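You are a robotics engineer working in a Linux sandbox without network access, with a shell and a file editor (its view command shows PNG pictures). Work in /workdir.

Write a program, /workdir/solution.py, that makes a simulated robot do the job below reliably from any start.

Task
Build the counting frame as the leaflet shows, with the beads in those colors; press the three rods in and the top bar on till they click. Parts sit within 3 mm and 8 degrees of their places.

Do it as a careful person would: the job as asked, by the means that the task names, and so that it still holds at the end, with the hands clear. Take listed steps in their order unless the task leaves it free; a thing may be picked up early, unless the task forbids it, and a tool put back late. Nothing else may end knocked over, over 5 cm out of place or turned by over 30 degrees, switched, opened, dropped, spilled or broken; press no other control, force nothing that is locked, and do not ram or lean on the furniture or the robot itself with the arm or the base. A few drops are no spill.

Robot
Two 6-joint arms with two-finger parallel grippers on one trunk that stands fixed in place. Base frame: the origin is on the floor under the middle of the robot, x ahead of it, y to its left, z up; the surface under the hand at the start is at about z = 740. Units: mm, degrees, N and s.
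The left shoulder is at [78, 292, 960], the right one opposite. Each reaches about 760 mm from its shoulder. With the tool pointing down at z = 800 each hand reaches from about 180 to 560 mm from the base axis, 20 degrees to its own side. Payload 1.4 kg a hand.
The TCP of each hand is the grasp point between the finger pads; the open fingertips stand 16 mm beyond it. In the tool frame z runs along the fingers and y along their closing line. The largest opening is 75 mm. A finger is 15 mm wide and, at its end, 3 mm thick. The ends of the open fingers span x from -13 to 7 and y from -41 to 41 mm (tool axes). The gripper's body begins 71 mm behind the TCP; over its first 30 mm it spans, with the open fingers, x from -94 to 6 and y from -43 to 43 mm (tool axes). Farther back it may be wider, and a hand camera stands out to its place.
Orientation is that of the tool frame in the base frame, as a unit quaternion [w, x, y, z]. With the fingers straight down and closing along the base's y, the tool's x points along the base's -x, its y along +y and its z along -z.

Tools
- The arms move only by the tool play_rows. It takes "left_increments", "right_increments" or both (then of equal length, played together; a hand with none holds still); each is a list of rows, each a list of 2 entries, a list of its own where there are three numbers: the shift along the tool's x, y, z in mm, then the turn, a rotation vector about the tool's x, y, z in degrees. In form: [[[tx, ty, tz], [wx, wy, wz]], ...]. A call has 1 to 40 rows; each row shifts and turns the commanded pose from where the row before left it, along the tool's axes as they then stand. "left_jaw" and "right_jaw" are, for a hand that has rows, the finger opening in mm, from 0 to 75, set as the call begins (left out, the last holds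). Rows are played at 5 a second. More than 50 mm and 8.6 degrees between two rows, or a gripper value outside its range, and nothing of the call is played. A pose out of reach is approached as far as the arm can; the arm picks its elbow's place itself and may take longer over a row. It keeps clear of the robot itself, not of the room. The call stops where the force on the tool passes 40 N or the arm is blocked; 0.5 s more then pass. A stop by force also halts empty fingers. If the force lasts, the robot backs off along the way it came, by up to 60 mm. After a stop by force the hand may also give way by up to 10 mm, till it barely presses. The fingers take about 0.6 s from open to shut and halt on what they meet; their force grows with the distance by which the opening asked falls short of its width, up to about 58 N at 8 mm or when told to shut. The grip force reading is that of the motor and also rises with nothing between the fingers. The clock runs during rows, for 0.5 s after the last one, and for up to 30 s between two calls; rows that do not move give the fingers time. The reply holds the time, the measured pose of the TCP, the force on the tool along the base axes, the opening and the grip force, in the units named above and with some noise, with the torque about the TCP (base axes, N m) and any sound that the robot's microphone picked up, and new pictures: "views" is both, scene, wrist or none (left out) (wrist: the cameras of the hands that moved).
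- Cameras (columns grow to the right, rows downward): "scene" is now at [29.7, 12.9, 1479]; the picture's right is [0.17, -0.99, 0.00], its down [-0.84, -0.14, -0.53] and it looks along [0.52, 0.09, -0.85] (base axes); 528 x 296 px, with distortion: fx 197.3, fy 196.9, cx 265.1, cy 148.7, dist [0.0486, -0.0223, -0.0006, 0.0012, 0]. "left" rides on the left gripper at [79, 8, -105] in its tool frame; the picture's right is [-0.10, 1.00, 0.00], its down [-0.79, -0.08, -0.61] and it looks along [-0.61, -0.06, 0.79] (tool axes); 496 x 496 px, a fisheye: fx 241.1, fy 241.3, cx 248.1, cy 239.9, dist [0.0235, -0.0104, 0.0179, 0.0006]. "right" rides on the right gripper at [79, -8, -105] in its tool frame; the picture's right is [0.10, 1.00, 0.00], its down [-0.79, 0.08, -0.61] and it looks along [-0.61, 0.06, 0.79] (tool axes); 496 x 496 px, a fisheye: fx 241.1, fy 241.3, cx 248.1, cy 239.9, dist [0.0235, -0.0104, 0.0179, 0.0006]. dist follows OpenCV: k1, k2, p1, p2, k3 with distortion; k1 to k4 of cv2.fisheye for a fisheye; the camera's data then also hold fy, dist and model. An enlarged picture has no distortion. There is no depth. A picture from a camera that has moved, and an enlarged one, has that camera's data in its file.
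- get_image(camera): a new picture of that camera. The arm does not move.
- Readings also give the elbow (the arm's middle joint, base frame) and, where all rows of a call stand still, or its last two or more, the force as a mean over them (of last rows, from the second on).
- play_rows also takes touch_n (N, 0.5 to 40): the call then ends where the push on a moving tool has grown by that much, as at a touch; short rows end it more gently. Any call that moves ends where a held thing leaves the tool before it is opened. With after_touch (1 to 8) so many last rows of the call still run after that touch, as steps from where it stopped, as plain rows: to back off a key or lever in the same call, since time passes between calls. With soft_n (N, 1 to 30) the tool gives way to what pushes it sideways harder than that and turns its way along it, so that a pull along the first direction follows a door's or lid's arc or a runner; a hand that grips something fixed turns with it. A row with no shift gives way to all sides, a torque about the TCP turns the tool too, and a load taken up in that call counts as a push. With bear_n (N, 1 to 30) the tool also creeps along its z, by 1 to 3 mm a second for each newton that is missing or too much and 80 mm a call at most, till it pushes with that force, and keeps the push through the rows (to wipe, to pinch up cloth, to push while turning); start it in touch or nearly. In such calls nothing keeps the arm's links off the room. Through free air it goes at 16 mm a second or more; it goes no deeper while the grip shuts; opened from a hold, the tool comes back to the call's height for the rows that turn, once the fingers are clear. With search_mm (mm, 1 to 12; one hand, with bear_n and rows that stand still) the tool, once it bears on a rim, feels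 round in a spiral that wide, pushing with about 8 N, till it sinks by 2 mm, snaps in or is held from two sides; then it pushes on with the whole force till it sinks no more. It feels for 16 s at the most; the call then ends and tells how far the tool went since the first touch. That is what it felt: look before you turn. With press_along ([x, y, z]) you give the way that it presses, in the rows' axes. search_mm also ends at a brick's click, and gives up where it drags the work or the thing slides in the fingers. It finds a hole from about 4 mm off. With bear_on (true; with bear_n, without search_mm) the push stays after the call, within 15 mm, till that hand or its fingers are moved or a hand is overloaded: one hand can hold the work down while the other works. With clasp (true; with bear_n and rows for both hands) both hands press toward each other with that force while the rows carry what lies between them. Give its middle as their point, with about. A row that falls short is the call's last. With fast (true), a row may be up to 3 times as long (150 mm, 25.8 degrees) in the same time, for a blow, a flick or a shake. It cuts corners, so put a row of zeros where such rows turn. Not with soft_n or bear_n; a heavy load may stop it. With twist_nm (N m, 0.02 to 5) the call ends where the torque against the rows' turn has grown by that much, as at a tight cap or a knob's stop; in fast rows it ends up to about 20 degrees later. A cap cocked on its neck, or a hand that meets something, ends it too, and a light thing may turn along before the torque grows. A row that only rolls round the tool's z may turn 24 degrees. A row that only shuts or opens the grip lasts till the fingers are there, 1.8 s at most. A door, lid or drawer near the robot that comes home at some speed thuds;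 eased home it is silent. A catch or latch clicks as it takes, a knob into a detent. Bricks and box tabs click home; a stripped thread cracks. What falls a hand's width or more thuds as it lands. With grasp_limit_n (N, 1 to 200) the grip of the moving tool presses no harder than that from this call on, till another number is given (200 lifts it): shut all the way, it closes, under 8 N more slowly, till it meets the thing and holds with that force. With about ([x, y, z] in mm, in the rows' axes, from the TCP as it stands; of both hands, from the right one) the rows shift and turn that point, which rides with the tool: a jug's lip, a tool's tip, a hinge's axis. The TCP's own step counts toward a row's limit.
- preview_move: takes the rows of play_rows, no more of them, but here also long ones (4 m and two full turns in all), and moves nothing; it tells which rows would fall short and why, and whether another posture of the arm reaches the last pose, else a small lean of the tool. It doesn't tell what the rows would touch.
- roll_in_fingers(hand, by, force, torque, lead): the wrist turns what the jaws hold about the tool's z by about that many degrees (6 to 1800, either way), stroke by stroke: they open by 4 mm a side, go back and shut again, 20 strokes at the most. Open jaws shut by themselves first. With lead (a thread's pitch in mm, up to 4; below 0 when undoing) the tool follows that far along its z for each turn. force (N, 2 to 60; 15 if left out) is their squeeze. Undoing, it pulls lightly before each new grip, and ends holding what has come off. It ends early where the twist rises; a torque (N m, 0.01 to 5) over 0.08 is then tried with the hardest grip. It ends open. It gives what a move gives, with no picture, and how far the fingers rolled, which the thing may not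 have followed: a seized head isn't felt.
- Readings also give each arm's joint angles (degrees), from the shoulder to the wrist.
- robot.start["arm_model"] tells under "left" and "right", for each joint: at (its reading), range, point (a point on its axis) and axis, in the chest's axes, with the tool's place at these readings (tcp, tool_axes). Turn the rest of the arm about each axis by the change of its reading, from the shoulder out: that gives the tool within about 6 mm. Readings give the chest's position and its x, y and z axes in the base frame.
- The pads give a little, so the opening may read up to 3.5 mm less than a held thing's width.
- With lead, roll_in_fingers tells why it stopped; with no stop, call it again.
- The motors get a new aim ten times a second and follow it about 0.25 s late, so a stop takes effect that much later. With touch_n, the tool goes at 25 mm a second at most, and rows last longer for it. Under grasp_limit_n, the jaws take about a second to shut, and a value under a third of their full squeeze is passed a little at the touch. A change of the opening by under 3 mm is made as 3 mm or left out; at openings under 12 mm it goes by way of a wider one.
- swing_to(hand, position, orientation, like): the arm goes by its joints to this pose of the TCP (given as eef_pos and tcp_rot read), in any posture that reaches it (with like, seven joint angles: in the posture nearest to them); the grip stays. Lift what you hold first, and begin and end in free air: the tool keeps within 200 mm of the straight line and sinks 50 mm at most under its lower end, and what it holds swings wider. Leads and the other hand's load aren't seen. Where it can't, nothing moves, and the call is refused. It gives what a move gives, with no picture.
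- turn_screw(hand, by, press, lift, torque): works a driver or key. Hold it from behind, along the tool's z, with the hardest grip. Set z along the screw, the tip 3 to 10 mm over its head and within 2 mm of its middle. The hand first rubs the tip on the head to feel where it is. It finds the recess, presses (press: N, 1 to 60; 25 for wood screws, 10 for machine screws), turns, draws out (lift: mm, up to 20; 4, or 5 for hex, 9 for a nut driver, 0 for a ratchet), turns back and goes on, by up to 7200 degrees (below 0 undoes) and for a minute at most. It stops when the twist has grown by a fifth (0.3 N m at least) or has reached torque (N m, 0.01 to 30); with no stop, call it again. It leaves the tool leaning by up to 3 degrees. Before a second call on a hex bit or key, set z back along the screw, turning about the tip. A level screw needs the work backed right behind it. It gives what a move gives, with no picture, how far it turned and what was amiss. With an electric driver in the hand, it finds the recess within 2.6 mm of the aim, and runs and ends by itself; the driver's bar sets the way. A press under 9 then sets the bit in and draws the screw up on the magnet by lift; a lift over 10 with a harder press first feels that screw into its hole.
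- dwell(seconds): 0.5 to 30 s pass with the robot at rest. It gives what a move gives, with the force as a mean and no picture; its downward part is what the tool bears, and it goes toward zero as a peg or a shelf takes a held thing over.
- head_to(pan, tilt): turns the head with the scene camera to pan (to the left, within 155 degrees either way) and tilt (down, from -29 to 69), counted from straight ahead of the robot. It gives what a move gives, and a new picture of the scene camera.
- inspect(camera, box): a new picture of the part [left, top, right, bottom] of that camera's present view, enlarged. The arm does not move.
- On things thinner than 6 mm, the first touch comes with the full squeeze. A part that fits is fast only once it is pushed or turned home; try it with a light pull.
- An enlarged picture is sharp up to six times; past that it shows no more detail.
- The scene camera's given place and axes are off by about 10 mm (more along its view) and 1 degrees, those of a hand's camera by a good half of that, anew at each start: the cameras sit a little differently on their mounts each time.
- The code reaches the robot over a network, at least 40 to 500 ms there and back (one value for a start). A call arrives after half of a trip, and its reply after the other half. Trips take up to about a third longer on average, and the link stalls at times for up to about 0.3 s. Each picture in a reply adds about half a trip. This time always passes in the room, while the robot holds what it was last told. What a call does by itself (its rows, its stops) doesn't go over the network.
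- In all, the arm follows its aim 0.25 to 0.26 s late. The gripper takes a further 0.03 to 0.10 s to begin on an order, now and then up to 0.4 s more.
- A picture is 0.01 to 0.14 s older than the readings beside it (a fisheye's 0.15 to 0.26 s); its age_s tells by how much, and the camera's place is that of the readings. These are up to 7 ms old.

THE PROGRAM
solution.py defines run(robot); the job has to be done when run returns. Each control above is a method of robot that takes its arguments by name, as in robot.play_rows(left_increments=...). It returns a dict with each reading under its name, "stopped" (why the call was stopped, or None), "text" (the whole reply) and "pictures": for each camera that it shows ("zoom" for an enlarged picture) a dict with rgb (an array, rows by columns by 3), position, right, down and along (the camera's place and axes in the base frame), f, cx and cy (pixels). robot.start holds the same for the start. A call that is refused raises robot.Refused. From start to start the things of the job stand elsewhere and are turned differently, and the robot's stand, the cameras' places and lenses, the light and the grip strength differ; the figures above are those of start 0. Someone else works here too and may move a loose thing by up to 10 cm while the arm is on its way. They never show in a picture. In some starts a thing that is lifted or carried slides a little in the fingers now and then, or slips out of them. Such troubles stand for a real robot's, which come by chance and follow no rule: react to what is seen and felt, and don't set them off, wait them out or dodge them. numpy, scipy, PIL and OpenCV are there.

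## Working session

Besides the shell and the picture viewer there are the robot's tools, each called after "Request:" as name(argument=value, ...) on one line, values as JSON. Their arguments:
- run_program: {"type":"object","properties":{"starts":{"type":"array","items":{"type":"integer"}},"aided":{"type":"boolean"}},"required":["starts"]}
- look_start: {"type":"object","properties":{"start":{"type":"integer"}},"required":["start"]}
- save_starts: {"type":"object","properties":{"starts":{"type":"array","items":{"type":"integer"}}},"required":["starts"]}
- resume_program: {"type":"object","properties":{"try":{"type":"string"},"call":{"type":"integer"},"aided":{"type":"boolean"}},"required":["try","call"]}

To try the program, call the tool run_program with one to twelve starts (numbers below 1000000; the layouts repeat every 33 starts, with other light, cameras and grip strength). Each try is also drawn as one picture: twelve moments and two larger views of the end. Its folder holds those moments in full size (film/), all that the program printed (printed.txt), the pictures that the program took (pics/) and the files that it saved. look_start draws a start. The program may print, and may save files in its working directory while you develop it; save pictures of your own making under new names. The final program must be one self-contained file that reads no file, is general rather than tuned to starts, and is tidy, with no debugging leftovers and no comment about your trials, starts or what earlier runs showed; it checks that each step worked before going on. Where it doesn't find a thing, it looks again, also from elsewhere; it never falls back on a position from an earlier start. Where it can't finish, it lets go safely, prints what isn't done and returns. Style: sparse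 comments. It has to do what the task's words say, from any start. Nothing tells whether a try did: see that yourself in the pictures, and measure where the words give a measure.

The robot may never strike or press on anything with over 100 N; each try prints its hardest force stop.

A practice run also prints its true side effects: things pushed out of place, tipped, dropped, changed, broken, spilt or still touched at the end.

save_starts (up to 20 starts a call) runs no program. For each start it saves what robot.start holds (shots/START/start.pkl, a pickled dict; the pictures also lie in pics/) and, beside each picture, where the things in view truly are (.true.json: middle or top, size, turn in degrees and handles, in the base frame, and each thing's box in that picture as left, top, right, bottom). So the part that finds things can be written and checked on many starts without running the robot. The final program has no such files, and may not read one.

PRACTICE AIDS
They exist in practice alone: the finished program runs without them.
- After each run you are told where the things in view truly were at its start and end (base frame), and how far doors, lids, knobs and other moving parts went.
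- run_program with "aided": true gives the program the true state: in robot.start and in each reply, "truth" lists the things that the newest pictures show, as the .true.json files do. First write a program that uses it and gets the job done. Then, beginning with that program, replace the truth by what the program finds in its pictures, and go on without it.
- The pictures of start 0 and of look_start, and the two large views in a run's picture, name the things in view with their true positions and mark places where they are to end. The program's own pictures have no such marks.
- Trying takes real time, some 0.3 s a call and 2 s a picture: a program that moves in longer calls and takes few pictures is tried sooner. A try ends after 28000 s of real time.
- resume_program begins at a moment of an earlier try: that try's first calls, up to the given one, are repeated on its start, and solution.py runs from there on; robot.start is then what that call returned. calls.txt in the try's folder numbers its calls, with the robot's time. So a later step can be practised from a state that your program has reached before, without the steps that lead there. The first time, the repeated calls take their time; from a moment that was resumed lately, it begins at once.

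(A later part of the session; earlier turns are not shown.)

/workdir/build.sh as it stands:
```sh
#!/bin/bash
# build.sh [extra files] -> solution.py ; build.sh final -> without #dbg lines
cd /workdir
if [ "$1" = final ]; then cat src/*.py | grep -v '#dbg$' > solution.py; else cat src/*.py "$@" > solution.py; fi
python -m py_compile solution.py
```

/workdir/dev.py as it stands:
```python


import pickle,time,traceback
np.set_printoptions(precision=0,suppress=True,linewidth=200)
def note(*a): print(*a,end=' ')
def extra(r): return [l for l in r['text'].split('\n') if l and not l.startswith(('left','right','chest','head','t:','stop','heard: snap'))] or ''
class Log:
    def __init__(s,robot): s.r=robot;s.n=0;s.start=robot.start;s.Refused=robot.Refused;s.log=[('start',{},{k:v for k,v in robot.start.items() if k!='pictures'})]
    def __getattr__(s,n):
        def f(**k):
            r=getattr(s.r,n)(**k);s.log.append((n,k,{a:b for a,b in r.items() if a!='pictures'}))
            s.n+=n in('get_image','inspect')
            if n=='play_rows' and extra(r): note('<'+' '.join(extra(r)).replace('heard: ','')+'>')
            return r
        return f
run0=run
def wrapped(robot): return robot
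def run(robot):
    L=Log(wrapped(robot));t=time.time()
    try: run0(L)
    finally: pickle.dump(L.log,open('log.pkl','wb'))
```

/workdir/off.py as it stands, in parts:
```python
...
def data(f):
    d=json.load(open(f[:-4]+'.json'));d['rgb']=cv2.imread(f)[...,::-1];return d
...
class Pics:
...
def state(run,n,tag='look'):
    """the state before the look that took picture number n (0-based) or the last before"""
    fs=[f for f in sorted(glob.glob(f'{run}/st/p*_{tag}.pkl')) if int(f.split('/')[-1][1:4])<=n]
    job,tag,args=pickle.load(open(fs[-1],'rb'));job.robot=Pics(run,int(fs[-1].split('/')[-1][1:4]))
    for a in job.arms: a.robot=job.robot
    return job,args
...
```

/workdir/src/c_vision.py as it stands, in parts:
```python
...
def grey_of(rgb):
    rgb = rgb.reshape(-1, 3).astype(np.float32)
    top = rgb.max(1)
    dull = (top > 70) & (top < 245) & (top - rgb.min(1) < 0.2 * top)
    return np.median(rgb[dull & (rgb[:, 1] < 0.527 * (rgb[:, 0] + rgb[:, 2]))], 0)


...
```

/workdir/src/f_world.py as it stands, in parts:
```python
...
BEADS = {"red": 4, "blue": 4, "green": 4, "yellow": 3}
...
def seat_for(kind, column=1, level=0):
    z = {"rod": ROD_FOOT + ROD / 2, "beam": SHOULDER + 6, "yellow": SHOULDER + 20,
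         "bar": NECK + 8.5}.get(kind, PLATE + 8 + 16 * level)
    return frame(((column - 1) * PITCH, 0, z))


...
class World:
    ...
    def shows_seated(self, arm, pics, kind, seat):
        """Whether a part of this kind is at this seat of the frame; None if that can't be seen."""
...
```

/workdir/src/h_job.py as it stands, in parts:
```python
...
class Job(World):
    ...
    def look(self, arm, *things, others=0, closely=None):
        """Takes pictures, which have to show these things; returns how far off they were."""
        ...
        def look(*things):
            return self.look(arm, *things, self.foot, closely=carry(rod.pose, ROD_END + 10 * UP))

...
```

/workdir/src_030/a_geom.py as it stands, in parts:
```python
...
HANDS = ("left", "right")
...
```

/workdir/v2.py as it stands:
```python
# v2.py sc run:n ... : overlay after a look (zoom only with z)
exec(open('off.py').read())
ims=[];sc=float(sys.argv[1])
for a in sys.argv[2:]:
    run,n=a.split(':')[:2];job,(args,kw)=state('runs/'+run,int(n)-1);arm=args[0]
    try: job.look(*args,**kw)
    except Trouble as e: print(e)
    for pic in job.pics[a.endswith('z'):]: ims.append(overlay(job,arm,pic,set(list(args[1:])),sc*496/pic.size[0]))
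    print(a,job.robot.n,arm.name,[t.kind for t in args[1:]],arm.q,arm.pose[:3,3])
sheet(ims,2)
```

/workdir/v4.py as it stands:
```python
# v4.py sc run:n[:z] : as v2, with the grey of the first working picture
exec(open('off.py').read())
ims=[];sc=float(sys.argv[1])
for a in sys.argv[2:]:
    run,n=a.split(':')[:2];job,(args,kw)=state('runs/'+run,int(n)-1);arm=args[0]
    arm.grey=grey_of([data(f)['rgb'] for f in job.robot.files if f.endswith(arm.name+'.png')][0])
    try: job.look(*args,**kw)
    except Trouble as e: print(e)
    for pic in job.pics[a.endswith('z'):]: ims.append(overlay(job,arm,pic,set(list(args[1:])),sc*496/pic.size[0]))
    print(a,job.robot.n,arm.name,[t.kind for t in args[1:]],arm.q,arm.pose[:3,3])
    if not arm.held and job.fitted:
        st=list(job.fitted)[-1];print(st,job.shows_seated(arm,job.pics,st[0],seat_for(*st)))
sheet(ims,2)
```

View /workdir/tmp/m.png

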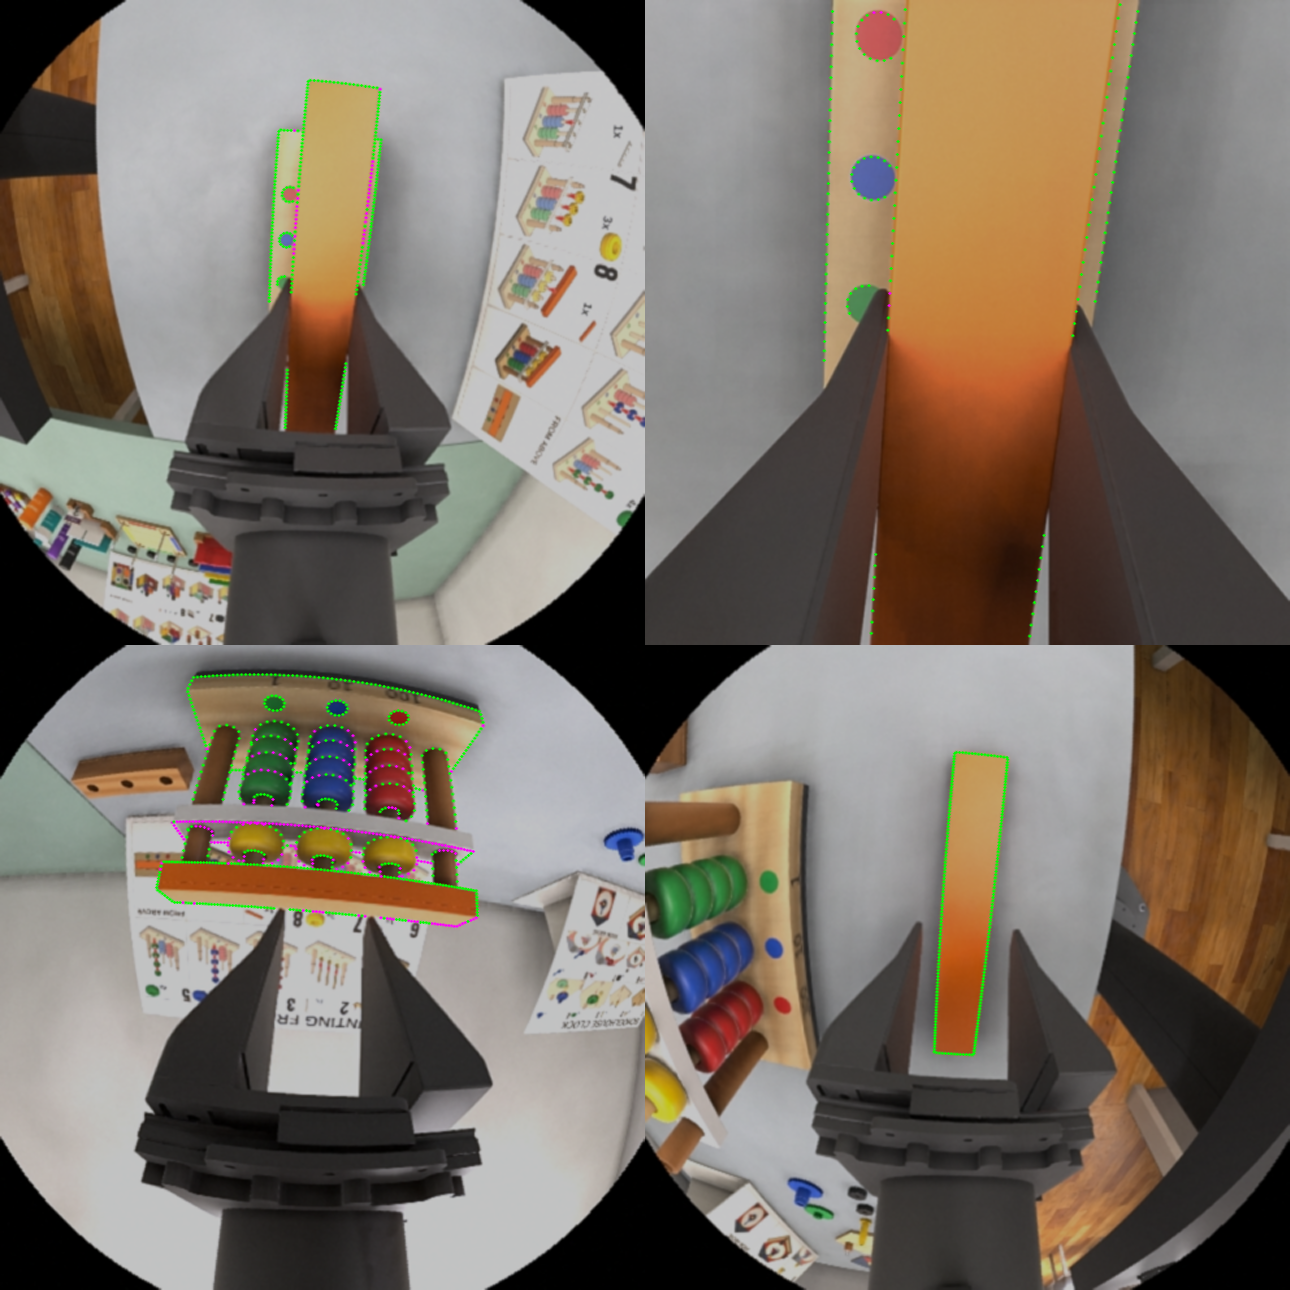

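```bash
cd /workdir && export OMP_NUM_THREADS=1 OPENBLAS_NUM_THREADS=1; grep -o "|[0-9]* [^|]*seat [^|]*" runs/0{27,28,29,30}_*/printed.txt | cut -c1-200; cat > seats.py <<'EOF'
exec(open('off.py').read())
def note(*a): pass
Fit0=Fit
fits=[]
class Fit(Fit0):
    def __init__(s,*a,**k):
        Fit0.__init__(s,*a,**k);fits.append(s)
for run in sys.argv[1:]:
    P=Pics('runs/'+run,0);out=[]
    greys={cam:grey_of(data([f for f in P.files if f.endswith(cam+'.png')][0])['rgb']) for cam in HANDS}
    for f in sorted(glob.glob(f'runs/{run}/st/p*_look.pkl')):
        n=int(f.split('/')[-1][1:4])
        job,(args,kw)=state('runs/'+run,n);arm=args[0]
        if arm.held or not job.fitted or args[1] is not job.foot or kw.get('others'): continue
        st=list(job.fitted)[-1]
        if st[0] in BEADS: continue
        arm.grey=greys[arm.name]
        try: job.look(*args,**kw)
        except Trouble: out.append('T');continue
        r=job.shows_seated(arm,job.pics,st[0],seat_for(*st))
        out.append(f'{st[0]}@{n+1}:{fits[-1].share*100:.0f}{"" if r else "!"}')
    print(run,*out,flush=True)
EOF
python seats.py 030_start{22,26,27,32,37,41} > tmp/a.txt 2>&1 & python seats.py 030_start{44,48,49,54,59,60} 027_start50 > tmp/b.txt 2>&1; wait; cat tmp/a.txt tmp/b.txt
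```

```text
runs/027_start50/printed.txt:|19 F10 seat 0.49/108 [-0. -0.] fo61 seat 0.68/152 [0. 0.] The counting frame is built.
runs/029_start22/printed.txt:|1 s2.7:1:2 k12 pin-0.2,-1.0 F10 seat 0.63/63 [-0. -0.] 
runs/030_start26/printed.txt:|1 s1.8:1:2 k11 pin0.0,0.3 F10 seat 0.67/49 [-1.  0.] 
runs/030_start49/printed.txt:|19 F14 seat 0.54/117 [0. 0.] The counting frame is built.
runs/030_start60/printed.txt:|19 F10 seat 0.63/140 [ 0. -0.] The counting frame is built.
030_start22 rod@21:99 rod@27:63 rod@33:97 beam@111:95 bar@132:97
030_start26 rod@21:89 rod@27:68 rod@33:82 beam@115:87 bar@136:96
030_start27 rod@21:80 rod@27:96 rod@33:99 beam@112:99 bar@131:97
030_start32 rod@21:88 rod@27:97 rod@33:98 beam@105:95 bar@126:96
030_start37 rod@21:97 rod@27:91 rod@33:97 beam@99:94
030_start41 rod@34:88 rod@40:97 rod@46:96 beam@116:92 bar@137:96
030_start44 rod@21:100 rod@27:94 rod@33:97 beam@109:96 bar@128:96
030_start48 rod@21:97 rod@27:96 rod@33:92 beam@112:96 bar@135:94
030_start49 rod@23:94 rod@29:98 rod@35:89 beam@119:96 bar@138:87
030_start54 rod@32:94 rod@38:99 rod@44:97 beam@126:95 bar@145:95
030_start59 rod@21:63 rod@27:95 rod@33:87 beam@109:100 bar@130:100
030_start60 rod@21:87 rod@27:99 rod@33:91 beam@110:100 bar@129:90
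027_start50 rod@21:100 rod@27:98 rod@33:98 beam@104:84 bar@126:65 bar@127:95
```

```bash
cd /workdir && cp -r src src_031 && ./build.sh dev.py
```

```text
(no output)
```

Request:
run_program(starts=[37,119,120,122,123,124,127,128,129,130,104,111])

```text
start 37: the program ran to its end; ended at 1005 s after 523 calls; force stops 0; side effects: none; picture: runs/031_start37/film.png
truly, at the start (base frame, mm): counting frame foot middle [550.0, -205.0, 816.0], turned -94.0 degrees; red bead middle [631.0, 33.0, 748.0], turned 135.0 degrees; red bead middle [330.0, -69.0, 748.0], turned 103.0 degrees; red bead middle [361.0, -417.0, 748.0], turned 10.0 degrees; red bead middle [686.0, -250.0, 748.0], turned 94.0 degrees; blue bead middle [631.0, -57.0, 748.0], turned 163.0 degrees; blue bead middle [429.0, -387.0, 748.0], turned 143.0 degrees; blue bead middle [690.0, -140.0, 748.0], turned 129.0 degrees; blue bead middle [436.0, -8.0, 748.0], turned 177.0 degrees; green bead middle [342.0, -241.0, 748.0], turned -145.0 degrees; green bead middle [492.0, -390.0, 748.0], turned -67.0 degrees; green bead middle [487.0, -483.0, 748.0], turned -40.0 degrees; green bead middle [342.0, -311.0, 748.0], turned 92.0 degrees; yellow bead middle [693.0, -317.0, 748.0], turned 153.0 degrees; yellow bead middle [461.0, 65.0, 748.0], turned 1.0 degrees; yellow bead middle [334.0, -132.0, 748.0], turned -77.0 degrees
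truly, at the end (base frame, mm): counting frame foot middle [544.0, -251.0, 816.0], turned -102.0 degrees; red bead middle [552.0, -210.0, 804.0], turned 99.0 degrees; red bead middle [553.0, -210.0, 788.0], turned 132.0 degrees; red bead middle [553.0, -209.0, 772.0], turned 106.0 degrees; red bead middle [552.0, -210.0, 820.0], turned 58.0 degrees; blue bead middle [544.0, -251.0, 804.0], turned 138.0 degrees; blue bead middle [544.0, -251.0, 772.0], turned -121.0 degrees; blue bead middle [545.0, -251.0, 820.0], turned -165.0 degrees; blue bead middle [544.0, -251.0, 788.0], turned -147.0 degrees; green bead middle [536.0, -292.0, 788.0], turned -90.0 degrees; green bead middle [536.0, -292.0, 820.0], turned 83.0 degrees; green bead middle [536.0, -292.0, 804.0], turned 64.0 degrees; green bead middle [536.0, -292.0, 772.0], turned 165.0 degrees; yellow bead middle [535.0, -292.0, 860.0], turned 57.0 degrees; yellow bead middle [545.0, -251.0, 860.0], turned -5.0 degrees; yellow bead middle [553.0, -209.0, 860.0], turned -74.0 degrees
behind blue [ 690. -141.] d6 retry blue p17 d4 m [ 8. 13. -1.] 
  !! #40 p18 the fingers missed the blue part !! lost foot [ 549. -206.] found foot [ 553. -248.  740.] 0 found blue [ 720. -138.  748.] 0 |0 m [ 4. -6.  5.] m [-3.  1. -3.] s1.8:1:3 k11 pin-0.4,-0.5 F10 |1 s2.3:2:2 k12 pin-0.7,-1.6 F18 |2 retry rack p38 
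  !! #126 p38 the rack part is not where it was !! missing ['rack'] search 619 -394 found rack [ 624. -396.  740.] 0 s1.8:1:-1 k9 pin0.4,-0.3 
  !! #174 p52 the right arm stopped: stopped in row 4 (right hand): the arm was blocked; the commanded pose is now the measured one !! lost foot [ 553. -248.] found foot [ 544. -251.  740.] 0 s1.8:1:-0 k11 pin0.1,-0.4 F10 |3 |4 |5 |6 |7 |8 |9 |10 R48c6 |11 |12 |13 |14 |15 |16 |17 |18 |19 F18 The counting frame is built.

start 119: the program ran to its end; ended at 976 s after 463 calls; force stops 0; side effects: none; picture: runs/031_start119/film.png
truly, at the start (base frame, mm): counting frame foot middle [507.0, -69.0, 816.0], turned -84.0 degrees; red bead middle [655.0, 184.0, 748.0], turned -100.0 degrees; red bead middle [453.0, 120.0, 748.0], turned 125.0 degrees; red bead middle [617.0, -83.0, 748.0], turned -14.0 degrees; red bead middle [468.0, 188.0, 748.0], turned 116.0 degrees; blue bead middle [317.0, 73.0, 748.0], turned 114.0 degrees; blue bead middle [295.0, -197.0, 748.0], turned -12.0 degrees; blue bead middle [324.0, 8.0, 748.0], turned 160.0 degrees; blue bead middle [307.0, -112.0, 748.0], turned 72.0 degrees; green bead middle [515.0, -274.0, 748.0], turned 155.0 degrees; green bead middle [450.0, -216.0, 748.0], turned -92.0 degrees; green bead middle [592.0, 73.0, 748.0], turned -106.0 degrees; green bead middle [301.0, 167.0, 748.0], turned 71.0 degrees; yellow bead middle [449.0, -342.0, 748.0], turned -155.0 degrees; yellow bead middle [609.0, 7.0, 748.0], turned 97.0 degrees; yellow bead middle [399.0, 250.0, 748.0], turned -105.0 degrees
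truly, at the end (base frame, mm): counting frame foot middle [506.0, -69.0, 816.0], turned -84.0 degrees; red bead middle [502.0, -28.0, 804.0], turned -173.0 degrees; red bead middle [502.0, -27.0, 772.0], turned 53.0 degrees; red bead middle [502.0, -27.0, 820.0], turned 7.0 degrees; red bead middle [501.0, -28.0, 788.0], turned 45.0 degrees; blue bead middle [506.0, -70.0, 772.0], turned 135.0 degrees; blue bead middle [505.0, -69.0, 820.0], turned 16.0 degrees; blue bead middle [505.0, -69.0, 788.0], turned -170.0 degrees; blue bead middle [506.0, -70.0, 804.0], turned 109.0 degrees; green bead middle [510.0, -111.0, 772.0], turned -114.0 degrees; green bead middle [511.0, -111.0, 804.0], turned 19.0 degrees; green bead middle [510.0, -111.0, 820.0], turned -135.0 degrees; green bead middle [510.0, -111.0, 788.0], turned 92.0 degrees; yellow bead middle [501.0, -28.0, 860.0], turned -99.0 degrees; yellow bead middle [511.0, -111.0, 860.0], turned 98.0 degrees; yellow bead middle [506.0, -70.0, 860.0], turned 177.0 degrees
|0 s1.8:1:2 k11 pin0.2,-0.4 F14 |1 s1.8:0:2 k12 pin-0.3,-1.5 F14 |2 s1.8:1:-0 k12 pin-0.1,-0.5 F18 |3 |4 |5 |6 d4 |7 |8 |9 |10 |11 |12 |13 |14 |15 |16 |17 |18 |19 F14 The counting frame is built.

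start 120: the program ran to its end; ended at 1018 s after 531 calls; force stops 0; side effects: none; picture: runs/031_start120/film.png
truly, at the start (base frame, mm): counting frame foot middle [561.0, -62.0, 816.0], turned -94.0 degrees; red bead middle [561.0, 157.0, 748.0], turned -58.0 degrees; red bead middle [453.0, 106.0, 748.0], turned 40.0 degrees; red bead middle [350.0, -143.0, 748.0], turned 3.0 degrees; red bead middle [374.0, -204.0, 748.0], turned 75.0 degrees; blue bead middle [402.0, 200.0, 748.0], turned -68.0 degrees; blue bead middle [681.0, -150.0, 748.0], turned -48.0 degrees; blue bead middle [644.0, 184.0, 748.0], turned 52.0 degrees; blue bead middle [346.0, -11.0, 748.0], turned 155.0 degrees; green bead middle [686.0, -24.0, 748.0], turned 87.0 degrees; green bead middle [688.0, -261.0, 748.0], turned 150.0 degrees; green bead middle [562.0, -242.0, 748.0], turned 106.0 degrees; green bead middle [353.0, 77.0, 748.0], turned -83.0 degrees; yellow bead middle [484.0, -278.0, 748.0], turned -114.0 degrees; yellow bead middle [363.0, 256.0, 748.0], turned -86.0 degrees; yellow bead middle [490.0, 165.0, 748.0], turned 6.0 degrees
truly, at the end (base frame, mm): counting frame foot middle [561.0, -62.0, 816.0], turned -95.0 degrees; red bead middle [565.0, -20.0, 820.0], turned -16.0 degrees; red bead middle [564.0, -21.0, 788.0], turned 56.0 degrees; red bead middle [564.0, -20.0, 772.0], turned 63.0 degrees; red bead middle [564.0, -20.0, 804.0], turned 135.0 degrees; blue bead middle [560.0, -62.0, 788.0], turned -129.0 degrees; blue bead middle [560.0, -62.0, 820.0], turned -79.0 degrees; blue bead middle [560.0, -63.0, 804.0], turned 64.0 degrees; blue bead middle [560.0, -62.0, 772.0], turned 104.0 degrees; green bead middle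 [557.0, -105.0, 804.0], turned 149.0 degrees; green bead middle [557.0, -104.0, 820.0], turned 127.0 degrees; green bead middle [557.0, -105.0, 772.0], turned -172.0 degrees; green bead middle [558.0, -104.0, 788.0], turned -154.0 degrees; yellow bead middle [564.0, -20.0, 860.0], turned -73.0 degrees; yellow bead middle [557.0, -104.0, 860.0], turned -76.0 degrees; yellow bead middle [560.0, -63.0, 860.0], turned 5.0 degrees
behind green [686. -23.] rake green [686. -23.] [-14. -14.] room-0 found green [675. -34. 748.] 0 room-4 behind green [675. -34.] R42c26 lay [462.  20.] |0 s1.8:0:3 k12 pin0.5,-0.2 F14 |1 s2.3:2:3 miss14 pin0.4 s1.8:1:2 k12 pin-0.0,-1.5 F14 |2 s1.8:0:0 k11 pin0.5,-1.3 F18 |3 |4 |5 |6 |7 |8 |9 room-6 |10 |11 fo50 |12 |13 |14 |15 |16 |17 |18 |19 F18 The counting frame is built.

start 122: the program ran to its end; ended at 1114 s after 469 calls; force stops 0; side effects: none; picture: runs/031_start122/film.png
truly, at the start (base frame, mm): counting frame foot middle [499.0, -126.0, 816.0], turned -92.0 degrees; red bead middle [339.0, 86.0, 748.0], turned -161.0 degrees; red bead middle [442.0, 62.0, 748.0], turned -46.0 degrees; red bead middle [384.0, -327.0, 748.0], turned -138.0 degrees; red bead middle [308.0, 13.0, 748.0], turned -22.0 degrees; blue bead middle [282.0, 107.0, 748.0], turned -2.0 degrees; blue bead middle [456.0, -345.0, 748.0], turned 139.0 degrees; blue bead middle [582.0, -49.0, 748.0], turned -82.0 degrees; blue bead middle [250.0, -45.0, 748.0], turned -4.0 degrees; green bead middle [252.0, -293.0, 748.0], turned -53.0 degrees; green bead middle [367.0, -396.0, 748.0], turned 162.0 degrees; green bead middle [590.0, -182.0, 748.0], turned 132.0 degrees; green bead middle [247.0, -225.0, 748.0], turned 14.0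 degrees; yellow bead middle [587.0, -258.0, 748.0], turned 52.0 degrees; yellow bead middle [568.0, 65.0, 748.0], turned 121.0 degrees; yellow bead middle [273.0, 174.0, 748.0], turned -108.0 degrees
truly, at the end (base frame, mm): counting frame foot middle [498.0, -126.0, 816.0], turned -92.0 degrees; red bead middle [499.0, -83.0, 820.0], turned -157.0 degrees; red bead middle [499.0, -84.0, 804.0], turned -9.0 degrees; red bead middle [500.0, -84.0, 772.0], turned -46.0 degrees; red bead middle [499.0, -84.0, 788.0], turned 10.0 degrees; blue bead middle [498.0, -126.0, 788.0], turned 11.0 degrees; blue bead middle [498.0, -125.0, 772.0], turned -140.0 degrees; blue bead middle [498.0, -126.0, 804.0], turned -75.0 degrees; blue bead middle [498.0, -125.0, 820.0], turned -12.0 degrees; green bead middle [496.0, -168.0, 820.0], turned -139.0 degrees; green bead middle [496.0, -167.0, 772.0], turned -95.0 degrees; green bead middle [496.0, -167.0, 788.0], turned 175.0 degrees; green bead middle [497.0, -168.0, 804.0], turned -133.0 degrees; yellow bead middle [498.0, -126.0, 860.0], turned 104.0 degrees; yellow bead middle [496.0, -168.0, 860.0], turned 84.0 degrees; yellow bead middle [500.0, -84.0, 860.0], turned -117.0 degrees
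missing ['blue'] search 507 221 behind blue [582. -49.] R34c5 lay [390.  28.] |0 s1.8:1:2 k11 pin0.4,-0.3 F10 |1 s1.8:1:2 k11 pin-0.3,-1.1 F14 |2 s1.8:1:-1 k12 pin0.3,-0.3 F10 |3 |4 |5 |6 |7 |8 |9 |10 |11 |12 |13 |14 |15 |16 |17 |18 |19 F14 The counting frame is built.

start 123: the program ran to its end; ended at 1001 s after 466 calls; force stops 0; side effects: none; picture: runs/031_start123/film.png
truly, at the start (base frame, mm): counting frame foot middle [463.0, 2.0, 816.0], turned -84.0 degrees; red bead middle [580.0, 168.0, 748.0], turned 106.0 degrees; red bead middle [507.0, 289.0, 748.0], turned -120.0 degrees; red bead middle [404.0, -196.0, 748.0], turned 174.0 degrees; red bead middle [462.0, 161.0, 748.0], turned 32.0 degrees; blue bead middle [241.0, 299.0, 748.0], turned 121.0 degrees; blue bead middle [315.0, -172.0, 748.0], turned 146.0 degrees; blue bead middle [303.0, 319.0, 748.0], turned 94.0 degrees; blue bead middle [383.0, 230.0, 748.0], turned -152.0 degrees; green bead middle [251.0, 110.0, 748.0], turned 94.0 degrees; green bead middle [289.0, -103.0, 748.0], turned 38.0 degrees; green bead middle [593.0, -111.0, 748.0], turned -98.0 degrees; green bead middle [367.0, -100.0, 748.0], turned 144.0 degrees; yellow bead middle [610.0, -254.0, 748.0], turned -5.0 degrees; yellow bead middle [249.0, 180.0, 748.0], turned -154.0 degrees; yellow bead middle [402.0, 155.0, 748.0], turned 170.0 degrees
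truly, at the end (base frame, mm): counting frame foot middle [463.0, 2.0, 816.0], turned -85.0 degrees; red bead middle [459.0, 45.0, 772.0], turned 36.0 degrees; red bead middle [459.0, 44.0, 804.0], turned 142.0 degrees; red bead middle [458.0, 44.0, 820.0], turned -121.0 degrees; red bead middle [459.0, 44.0, 788.0], turned -41.0 degrees; blue bead middle [463.0, 2.0, 820.0], turned 45.0 degrees; blue bead middle [463.0, 2.0, 788.0], turned 115.0 degrees; blue bead middle [463.0, 2.0, 804.0], turned 95.0 degrees; blue bead middle [463.0, 3.0, 772.0], turned 149.0 degrees; green bead middle [466.0, -39.0, 772.0], turned 124.0 degrees; green bead middle [467.0, -39.0, 804.0], turned 61.0 degrees; green bead middle [467.0, -39.0, 820.0], turned -27.0 degrees; green bead middle [466.0, -39.0, 788.0], turned -128.0 degrees; yellow bead middle [459.0, 44.0, 860.0], turned 46.0 degrees; yellow bead middle [463.0, 3.0, 860.0], turned -174.0 degrees; yellow bead middle [467.0, -39.0, 860.0], turned -180.0 degrees
|0 s1.8:1:3 k12 pin-0.3,0.3 F10 |1 s1.8:1:2 k11 pin0.1,-0.4 F6 |2 s1.8:1:1 k11 pin-0.2,0.4 F10 |3 d3 |4 |5 |6 |7 |8 |9 |10 |11 |12 |13 |14 |15 |16 |17 |18 |19 
  !! #433 p117 the left arm stopped: stopped in row 7 (left hand): the held thing left the tool; the commanded pose is now the measured one !! DROPPED found bar [561.  20. 749.] 0 F14 The counting frame is built.

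start 124: the program ran to its end; ended at 985 s after 465 calls; force stops 0; side effects: none; picture: runs/031_start124/film.png
truly, at the start (base frame, mm): counting frame foot middle [521.0, -56.0, 816.0], turned -104.0 degrees; red bead middle [401.0, 94.0, 748.0], turned 104.0 degrees; red bead middle [640.0, 106.0, 748.0], turned 79.0 degrees; red bead middle [350.0, -310.0, 748.0], turned 10.0 degrees; red bead middle [336.0, 299.0, 748.0], turned 94.0 degrees; blue bead middle [349.0, 240.0, 748.0], turned 98.0 degrees; blue bead middle [433.0, -209.0, 748.0], turned 158.0 degrees; blue bead middle [348.0, 153.0, 748.0], turned 103.0 degrees; blue bead middle [501.0, 167.0, 748.0], turned 152.0 degrees; green bead middle [637.0, -113.0, 748.0], turned 61.0 degrees; green bead middle [341.0, -230.0, 748.0], turned 64.0 degrees; green bead middle [303.0, -16.0, 748.0], turned 22.0 degrees; green bead middle [641.0, -15.0, 748.0], turned 125.0 degrees; yellow bead middle [435.0, -274.0, 748.0], turned 18.0 degrees; yellow bead middle [449.0, 239.0, 748.0], turned 22.0 degrees; yellow bead middle [460.0, 93.0, 748.0], turned 112.0 degrees
truly, at the end (base frame, mm): counting frame foot middle [521.0, -56.0, 816.0], turned -104.0 degrees; red bead middle [531.0, -15.0, 772.0], turned 146.0 degrees; red bead middle [530.0, -15.0, 804.0], turned 86.0 degrees; red bead middle [531.0, -15.0, 788.0], turned 1.0 degrees; red bead middle [530.0, -15.0, 820.0], turned 76.0 degrees; blue bead middle [521.0, -56.0, 804.0], turned 111.0 degrees; blue bead middle [520.0, -55.0, 788.0], turned -137.0 degrees; blue bead middle [520.0, -56.0, 772.0], turned 100.0 degrees; blue bead middle [521.0, -56.0, 820.0], turned 153.0 degrees; green bead middle [511.0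, -97.0, 804.0], turned 103.0 degrees; green bead middle [511.0, -96.0, 788.0], turned 154.0 degrees; green bead middle [511.0, -97.0, 772.0], turned 58.0 degrees; green bead middle [511.0, -97.0, 820.0], turned 136.0 degrees; yellow bead middle [530.0, -15.0, 860.0], turned 50.0 degrees; yellow bead middle [511.0, -96.0, 860.0], turned -36.0 degrees; yellow bead middle [520.0, -56.0, 860.0], turned 104.0 degrees
|0 s1.8:1:3 k10 pin0.2,-0.5 F14 |1 s2.3:1:3 k11 pin0.2,-1.0 F18 |2 s1.8:-0:1 k12 pin-0.5,-0.8 F10 |3 |4 |5 |6 |7 |8 |9 |10 |11 |12 |13 |14 |15 |16 |17 |18 |19 F14 The counting frame is built.

start 127: the program ran to its end; ended at 1042 s after 491 calls; force stops 0; side effects: none; picture: runs/031_start127/film.png
truly, at the start (base frame, mm): counting frame foot middle [473.0, -41.0, 816.0], turned -97.0 degrees; red bead middle [349.0, 184.0, 748.0], turned -102.0 degrees; red bead middle [501.0, 178.0, 748.0], turned 122.0 degrees; red bead middle [377.0, -260.0, 748.0], turned -96.0 degrees; red bead middle [297.0, 273.0, 748.0], turned -48.0 degrees; blue bead middle [423.0, 129.0, 748.0], turned 97.0 degrees; blue bead middle [318.0, -267.0, 748.0], turned 171.0 degrees; blue bead middle [250.0, 152.0, 748.0], turned 102.0 degrees; blue bead middle [573.0, -9.0, 748.0], turned -159.0 degrees; green bead middle [445.0, -293.0, 748.0], turned -112.0 degrees; green bead middle [299.0, -324.0, 748.0], turned -68.0 degrees; green bead middle [273.0, -201.0, 748.0], turned 35.0 degrees; green bead middle [222.0, -45.0, 748.0], turned -77.0 degrees; yellow bead middle [611.0, -294.0, 748.0], turned -179.0 degrees; yellow bead middle [228.0, 52.0, 748.0], turned 29.0 degrees; yellow bead middle [334.0, 81.0, 748.0], turned 64.0 degrees
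truly, at the end (base frame, mm): counting frame foot middle [473.0, -41.0, 816.0], turned -97.0 degrees; red bead middle [478.0, 1.0, 788.0], turned -104.0 degrees; red bead middle [478.0, 1.0, 804.0], turned 39.0 degrees; red bead middle [479.0, 1.0, 772.0], turned -32.0 degrees; red bead middle [479.0, 1.0, 820.0], turned -55.0 degrees; blue bead middle [473.0, -41.0, 788.0], turned 127.0 degrees; blue bead middle [473.0, -41.0, 804.0], turned -38.0 degrees; blue bead middle [474.0, -41.0, 772.0], turned 107.0 degrees; blue bead middle [474.0, -41.0, 820.0], turned 119.0 degrees; green bead middle [468.0, -83.0, 772.0], turned -34.0 degrees; green bead middle [469.0, -83.0, 788.0], turned 49.0 degrees; green bead middle [468.0, -83.0, 804.0], turned 62.0 degrees; green bead middle [469.0, -82.0, 820.0], turned 142.0 degrees; yellow bead middle [474.0, -41.0, 860.0], turned -141.0 degrees; yellow bead middle [469.0, -82.0, 860.0], turned 87.0 degrees; yellow bead middle [478.0, 0.0, 860.0], turned 52.0 degrees
|0 s1.8:1:2 k11 pin0.5,-0.3 F14 |1 s1.8:1:2 k11 pin-0.2,0.4 F14 |2 s1.8:1:2 k11 pin0.2,-0.0 F14 |3 retry red p36 found red [ 474. -241.  748.] 0 
  !! #133 p36 the red part is not where it was !! |4 |5 |6 |7 |8 |9 |10 |11 |12 |13 |14 |15 |16 |17 |18 |19 F18 The counting frame is built.

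start 128: the program ran to its end; ended at 1047 s after 518 calls; force stops 0; side effects: none; picture: runs/031_start128/film.png
truly, at the start (base frame, mm): counting frame foot middle [585.0, 124.0, 816.0], turned -89.0 degrees; red bead middle [276.0, 60.0, 748.0], turned -68.0 degrees; red bead middle [478.0, 111.0, 748.0], turned 154.0 degrees; red bead middle [660.0, -308.0, 748.0], turned -74.0 degrees; red bead middle [402.0, -177.0, 748.0], turned -108.0 degrees; blue bead middle [489.0, 190.0, 748.0], turned -16.0 degrees; blue bead middle [392.0, -289.0, 748.0], turned 20.0 degrees; blue bead middle [537.0, -33.0, 748.0], turned -77.0 degrees; blue bead middle [360.0, 192.0, 748.0], turned 126.0 degrees; green bead middle [531.0, -107.0, 748.0], turned 104.0 degrees; green bead middle [451.0, -83.0, 748.0], turned -165.0 degrees; green bead middle [321.0, -225.0, 748.0], turned 149.0 degrees; green bead middle [609.0, -55.0, 748.0], turned -116.0 degrees; yellow bead middle [290.0, -13.0, 748.0], turned -112.0 degrees; yellow bead middle [351.0, 298.0, 748.0], turned 178.0 degrees; yellow bead middle [282.0, 203.0, 748.0], turned -71.0 degrees
truly, at the end (base frame, mm): counting frame foot middle [561.0, 137.0, 816.0], turned -85.0 degrees; red bead middle [557.0, 179.0, 804.0], turned -70.0 degrees; red bead middle [557.0, 178.0, 788.0], turned -178.0 degrees; red bead middle [557.0, 179.0, 820.0], turned -16.0 degrees; red bead middle [557.0, 178.0, 772.0], turned -58.0 degrees; blue bead middle [560.0, 137.0, 804.0], turned -20.0 degrees; blue bead middle [560.0, 137.0, 820.0], turned 80.0 degrees; blue bead middle [561.0, 137.0, 772.0], turned -46.0 degrees; blue bead middle [560.0, 137.0, 788.0], turned 145.0 degrees; green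 bead middle [564.0, 95.0, 804.0], turned 146.0 degrees; green bead middle [565.0, 95.0, 788.0], turned -175.0 degrees; green bead middle [565.0, 95.0, 772.0], turned -149.0 degrees; green bead middle [564.0, 95.0, 820.0], turned -106.0 degrees; yellow bead middle [557.0, 178.0, 860.0], turned -113.0 degrees; yellow bead middle [561.0, 137.0, 860.0], turned 90.0 degrees; yellow bead middle [564.0, 95.0, 860.0], turned 178.0 degrees
haul -43 [-30.  11.] [567. 135.] -79 d4 [ 2. -2.  2.] [560. 136.] -85 |0 d3 s1.8:1:2 k12 pin0.4,-0.5 F14 |1 s1.8:1:0 k11 pin0.7,-0.2 F18 |2 s1.8:1:3 k10 pin0.4,-0.6 F18 |3 |4 |5 |6 lay [286. 100.] |7 |8 |9 |10 n |11 n |12 |13 |14 |15 |16 |17 |18 |19 n n n F18 The counting frame is built.

start 129: the program ran to its end; ended at 1140 s after 481 calls; force stops 0; side effects: none; picture: runs/031_start129/film.png
truly, at the start (base frame, mm): counting frame foot middle [499.0, 0.0, 816.0], turned -90.0 degrees; red bead middle [451.0, 285.0, 748.0], turned -119.0 degrees; red bead middle [502.0, 172.0, 748.0], turned -36.0 degrees; red bead middle [618.0, 19.0, 748.0], turned -32.0 degrees; red bead middle [346.0, 210.0, 748.0], turned 117.0 degrees; blue bead middle [293.0, 75.0, 748.0], turned 75.0 degrees; blue bead middle [445.0, -209.0, 748.0], turned -2.0 degrees; blue bead middle [609.0, 115.0, 748.0], turned 82.0 degrees; blue bead middle [562.0, 264.0, 748.0], turned 32.0 degrees; green bead middle [367.0, -162.0, 748.0], turned -23.0 degrees; green bead middle [364.0, -250.0, 748.0], turned -141.0 degrees; green bead middle [293.0, 0.0, 748.0], turned -164.0 degrees; green bead middle [633.0, -50.0, 748.0], turned 55.0 degrees; yellow bead middle [427.0, -267.0, 748.0], turned -21.0 degrees; yellow bead middle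 [347.0, 142.0, 748.0], turned 160.0 degrees; yellow bead middle [336.0, 354.0, 748.0], turned 164.0 degrees
truly, at the end (base frame, mm): counting frame foot middle [499.0, 0.0, 816.0], turned -90.0 degrees; red bead middle [499.0, 43.0, 772.0], turned 154.0 degrees; red bead middle [499.0, 42.0, 788.0], turned -110.0 degrees; red bead middle [498.0, 42.0, 820.0], turned -69.0 degrees; red bead middle [499.0, 42.0, 804.0], turned 64.0 degrees; blue bead middle [499.0, 0.0, 772.0], turned 110.0 degrees; blue bead middle [499.0, 0.0, 804.0], turned 53.0 degrees; blue bead middle [499.0, 0.0, 820.0], turned 37.0 degrees; blue bead middle [499.0, 0.0, 788.0], turned -32.0 degrees; green bead middle [499.0, -42.0, 772.0], turned 44.0 degrees; green bead middle [499.0, -42.0, 804.0], turned -98.0 degrees; green bead middle [500.0, -42.0, 788.0], turned -148.0 degrees; green bead middle [499.0, -42.0, 820.0], turned 109.0 degrees; yellow bead middle [499.0, 0.0, 860.0], turned 22.0 degrees; yellow bead middle [498.0, 42.0, 860.0], turned 135.0 degrees; yellow bead middle [500.0, -42.0, 860.0], turned 38.0 degrees
|0 s2.7:2:3 k10 pin0.1,-0.1 F18 |1 s1.8:-1:3 k10 pin-0.1,-1.2 F18 |2 s1.8:1:1 k11 pin0.2,-0.1 F14 |3 |4 |5 |6 |7 |8 |9 |10 |11 |12 m [2. 2. 1.] d3 |13 |14 |15 |16 |17 |18 |19 F10 The counting frame is built.

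start 130: the program ran to its end; ended at 879 s after 449 calls; force stops 0; side effects: none; picture: runs/031_start130/film.png
truly, at the start (base frame, mm): counting frame foot middle [494.0, -144.0, 816.0], turned -88.0 degrees; red bead middle [392.0, 61.0, 748.0], turned -42.0 degrees; red bead middle [483.0, 38.0, 748.0], turned -37.0 degrees; red bead middle [391.0, -433.0, 748.0], turned -155.0 degrees; red bead middle [311.0, -114.0, 748.0], turned -59.0 degrees; blue bead middle [614.0, -21.0, 748.0], turned 120.0 degrees; blue bead middle [308.0, -358.0, 748.0], turned -177.0 degrees; blue bead middle [505.0, 128.0, 748.0], turned -76.0 degrees; blue bead middle [422.0, 124.0, 748.0], turned -17.0 degrees; green bead middle [436.0, -373.0, 748.0], turned -162.0 degrees; green bead middle [298.0, -191.0, 748.0], turned -54.0 degrees; green bead middle [448.0, -294.0, 748.0], turned 106.0 degrees; green bead middle [330.0, 58.0, 748.0], turned 75.0 degrees; yellow bead middle [606.0, -138.0, 748.0], turned 84.0 degrees; yellow bead middle [256.0, 74.0, 748.0], turned 50.0 degrees; yellow bead middle [307.0, 208.0, 748.0], turned -149.0 degrees
truly, at the end (base frame, mm): counting frame foot middle [494.0, -144.0, 816.0], turned -88.0 degrees; red bead middle [492.0, -101.0, 788.0], turned 6.0 degrees; red bead middle [492.0, -102.0, 820.0], turned -2.0 degrees; red bead middle [492.0, -102.0, 772.0], turned -37.0 degrees; red bead middle [492.0, -102.0, 804.0], turned 2.0 degrees; blue bead middle [493.0, -144.0, 820.0], turned 130.0 degrees; blue bead middle [494.0, -144.0, 772.0], turned -60.0 degrees; blue bead middle [494.0, -144.0, 804.0], turned -119.0 degrees; blue bead middle [494.0, -144.0, 788.0], turned 18.0 degrees; green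 bead middle [495.0, -186.0, 788.0], turned -64.0 degrees; green bead middle [495.0, -186.0, 804.0], turned -4.0 degrees; green bead middle [495.0, -185.0, 820.0], turned -169.0 degrees; green bead middle [496.0, -186.0, 772.0], turned 112.0 degrees; yellow bead middle [495.0, -186.0, 860.0], turned 93.0 degrees; yellow bead middle [492.0, -102.0, 860.0], turned 37.0 degrees; yellow bead middle [494.0, -143.0, 860.0], turned -161.0 degrees
|0 s1.8:1:2 k12 pin0.3,0.1 F18 |1 s1.8:1:3 k11 pin-0.1,-0.7 F14 |2 m [3. 1. 2.] s1.8:0:2 k10 pin0.6,-0.3 F18 |3 |4 |5 |6 |7 |8 |9 |10 |11 |12 |13 |14 |15 |16 |17 |18 |19 F10 The counting frame is built.

start 104: the program ran to its end; ended at 1139 s after 514 calls; force stops 0; side effects: none; picture: runs/031_start104/film.png
truly, at the start (base frame, mm): counting frame foot middle [545.0, -24.0, 816.0], turned -84.0 degrees; red bead middle [537.0, 150.0, 748.0], turned 151.0 degrees; red bead middle [548.0, -181.0, 748.0], turned 65.0 degrees; red bead middle [347.0, -95.0, 748.0], turned 97.0 degrees; red bead middle [344.0, 7.0, 748.0], turned 91.0 degrees; blue bead middle [506.0, 217.0, 748.0], turned -81.0 degrees; blue bead middle [450.0, -15.0, 748.0], turned 153.0 degrees; blue bead middle [424.0, 217.0, 748.0], turned -170.0 degrees; blue bead middle [624.0, 245.0, 748.0], turned 89.0 degrees; green bead middle [359.0, -230.0, 748.0], turned -111.0 degrees; green bead middle [468.0, -184.0, 748.0], turned -106.0 degrees; green bead middle [455.0, -115.0, 748.0], turned -8.0 degrees; green bead middle [406.0, 278.0, 748.0], turned -22.0 degrees; yellow bead middle [352.0, -147.0, 748.0], turned 95.0 degrees; yellow bead middle [335.0, 104.0, 748.0], turned 5.0 degrees; yellow bead middle [453.0, 132.0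, 748.0], turned 147.0 degrees
truly, at the end (base frame, mm): counting frame foot middle [545.0, -24.0, 816.0], turned -84.0 degrees; red bead middle [541.0, 17.0, 788.0], turned 91.0 degrees; red bead middle [541.0, 18.0, 820.0], turned 62.0 degrees; red bead middle [540.0, 18.0, 804.0], turned 58.0 degrees; red bead middle [541.0, 17.0, 772.0], turned 54.0 degrees; blue bead middle [545.0, -24.0, 788.0], turned -69.0 degrees; blue bead middle [545.0, -24.0, 804.0], turned 157.0 degrees; blue bead middle [545.0, -24.0, 772.0], turned 141.0 degrees; blue bead middle [545.0, -24.0, 820.0], turned 79.0 degrees; green bead middle [549.0, -66.0, 804.0], turned -50.0 degrees; green bead middle [548.0, -66.0, 788.0], turned -122.0 degrees; green bead middle [549.0, -66.0, 772.0], turned -18.0 degrees; green bead middle [549.0, -65.0, 820.0], turned -111.0 degrees; yellow bead middle [549.0, -66.0, 860.0], turned 155.0 degrees; yellow bead middle [541.0, 19.0, 860.0], turned 7.0 degrees; yellow bead middle [545.0, -24.0, 860.0], turned 157.0 degrees
behind beam [654.  96.] rake beam [654.  96.] [-82.  22.] found beam [591. 119. 746.] 0 |0 s1.8:1:2 k11 pin0.4,0.2 F14 |1 s1.8:0:1 k12 pin0.2,-0.0 F10 |2 s1.8:0:0 miss13 pin-0.0 s1.8:1:-1 k12 pin0.6,-0.5 F14 |3 |4 |5 |6 |7 |8 |9 |10 |11 |12 |13 |14 |15 lay [486. 212.] |16 |17 |18 |19 n n n F6 The counting frame is built.

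start 111: the program ran to its end; ended at 1053 s after 472 calls; force stops 0; side effects: none; picture: runs/031_start111/film.png
truly, at the start (base frame, mm): counting frame foot middle [472.0, -77.0, 816.0], turned -92.0 degrees; red bead middle [415.0, 189.0, 748.0], turned 97.0 degrees; red bead middle [303.0, 144.0, 748.0], turned 179.0 degrees; red bead middle [383.0, -225.0, 748.0], turned -4.0 degrees; red bead middle [258.0, 76.0, 748.0], turned 108.0 degrees; blue bead middle [408.0, 110.0, 748.0], turned -2.0 degrees; blue bead middle [251.0, -347.0, 748.0], turned -48.0 degrees; blue bead middle [248.0, 246.0, 748.0], turned 121.0 degrees; blue bead middle [440.0, 58.0, 748.0], turned 0.0 degrees; green bead middle [244.0, 11.0, 748.0], turned 88.0 degrees; green bead middle [649.0, -305.0, 748.0], turned 114.0 degrees; green bead middle [409.0, -363.0, 748.0], turned -116.0 degrees; green bead middle [318.0, 31.0, 748.0], turned 97.0 degrees; yellow bead middle [344.0, -340.0, 748.0], turned -99.0 degrees; yellow bead middle [302.0, -121.0, 748.0], turned -180.0 degrees; yellow bead middle [541.0, 65.0, 748.0], turned -161.0 degrees
truly, at the end (base frame, mm): counting frame foot middle [472.0, -77.0, 816.0], turned -92.0 degrees; red bead middle [474.0, -36.0, 820.0], turned 113.0 degrees; red bead middle [474.0, -35.0, 788.0], turned -150.0 degrees; red bead middle [474.0, -35.0, 804.0], turned 98.0 degrees; red bead middle [474.0, -35.0, 772.0], turned 131.0 degrees; blue bead middle [473.0, -77.0, 772.0], turned 43.0 degrees; blue bead middle [473.0, -77.0, 820.0], turned -121.0 degrees; blue bead middle [472.0, -76.0, 788.0], turned 133.0 degrees; blue bead middle [472.0, -77.0, 804.0], turned -47.0 degrees; green bead middle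 [471.0, -119.0, 788.0], turned 100.0 degrees; green bead middle [470.0, -119.0, 820.0], turned -155.0 degrees; green bead middle [470.0, -119.0, 772.0], turned -29.0 degrees; green bead middle [471.0, -119.0, 804.0], turned 143.0 degrees; yellow bead middle [474.0, -35.0, 860.0], turned -35.0 degrees; yellow bead middle [473.0, -77.0, 860.0], turned -177.0 degrees; yellow bead middle [471.0, -119.0, 860.0], turned 172.0 degrees
|0 s2.3:1:3 k10 pin-0.3,0.1 F6 |1 s2.7:1:3 k10 pin-0.5,-0.8 F14 |2 s1.8:0:1 k10 pin-0.0,1.6 F14 |3 |4 m [-2. -1. -6.] |5 |6 |7 |8 |9 |10 |11 |12 |13 
  !! #330 p90 the fingers missed the green part !! found green [372.  59. 748.] 0 |14 d4 |15 |16 |17 |18 |19 F18 The counting frame is built.
```

```bash
cd /workdir && export OMP_NUM_THREADS=1 OPENBLAS_NUM_THREADS=1; python rep.py runs/031_start37 | tail -3 | cut -c1-100; python lg.py 031_start37 28 44 2>&1 | cut -c1-220; cat lg.py | head -20; python v2.py 1.3 031_start37:16 031_start37:17 031_start37:18 031_start37:38
```

```text
  !! #126 p38 the rack part is not where it was !! missing ['rack'] search 619 -394 found rack [ 624
  !! #174 p52 the right arm stopped: stopped in row 4 (right hand): the arm was blocked; the command

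28 71.0 r 16 48.0 [ 671.8 -150.9  792.5] [-4. -3.  1.] 48.0 
29 get_image right p 16
30 72.9 r 5  [ 671.  -154.5  786.8] [-1. -3.  8.] 48.0 
31 get_image right p 17
32 75.1 r 6  [ 670.1 -154.2  784.8] [-11.  -6.   7.] 48.0 
33 get_image right p 18
34 77.1 r 6  [ 670.7 -157.   785.3] [ 2. -4.  9.] 48.0 
35 79.1 r 7  [ 671.3 -153.9  758.4] [-13.  -7.  10.] 47.9 
36 80.9 r 6  [ 672.4 -152.9  758.2] [-6. -6. 10.] 47.9 
37 82.7 r 6  [ 675.5 -151.2  758.3] [-7. -5.  8.] 47.9 
38 84.5 r 6  [ 678.7 -149.4  758. ] [-1. -5.  9.] 47.9 
39 86.3 r 4 0.0 [ 680.  -146.3  757.4] [-9. -6. 10.] 0.0 
40 87.5 l 3  [ 206.1  476.3 1000.8] [ 0. -1. -2.] 36.0 
41 88.6 r 3  [ 680.  -146.3  757.4] [-9. -6. 10.] 0.0 
42 90.0 r 3 48.0 [ 682.4 -149.7  758.1] [-8. -6.  8.] 47.8 
43 91.8 r 6  [ 686.2 -139.8  791.5] [ 5.  0. -2.] 47.9 
44 98.9 r 30  [ 207.5 -465.3  970.9] [ 2. -0.  1.] 47.9 
# lg.py RUN lo hi : readings per call
import pickle,sys,numpy as np
np.set_printoptions(precision=1,suppress=True,linewidth=200)
L=pickle.load(open(f'runs/{sys.argv[1]}/log.pkl','rb'));p=0
for i,(n,k,r) in enumerate(L):
    p+=n in('get_image','inspect')
    if int(sys.argv[2])<=i<=int(sys.argv[3]):
        if n=='play_rows':
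            h='right' if 'right_increments' in k else 'left'
            print(i,r['t'],h[0],len(k[h+'_increments']),k.get(h+'_jaw',''),np.array(r[h+'_eef_pos']),np.array(r[h+'_force']).round(),r[h+'_gripper_width'],r.get('heard',''))
        elif k.get('camera')!='scene' or n=='get_image': print(i,n,k.get('camera'),'p',p)
d6 031_start37:16 16 right ['blue'] [13.7 73.9 34.2 36.1 89.7 -2.8] [ 671.1 -154.   798.4]
retry blue p17 d4 031_start37:17 17 right ['blue'] [13.8 74.6 34.1 36.2 91.2 -2.2] [ 669.9 -157.1  790.1]
031_start37:18 18 right ['blue'] [13.8 76.6 30.  39.2 91.  -2.2] [ 667.3 -157.7  787.7]
retry rack p38 the rack part is not where it was
031_start37:38 38 right ['rack'] [-20.7  42.3  90.   13.   44.2 -46.7] [ 574.7 -392.8  844.3]
```

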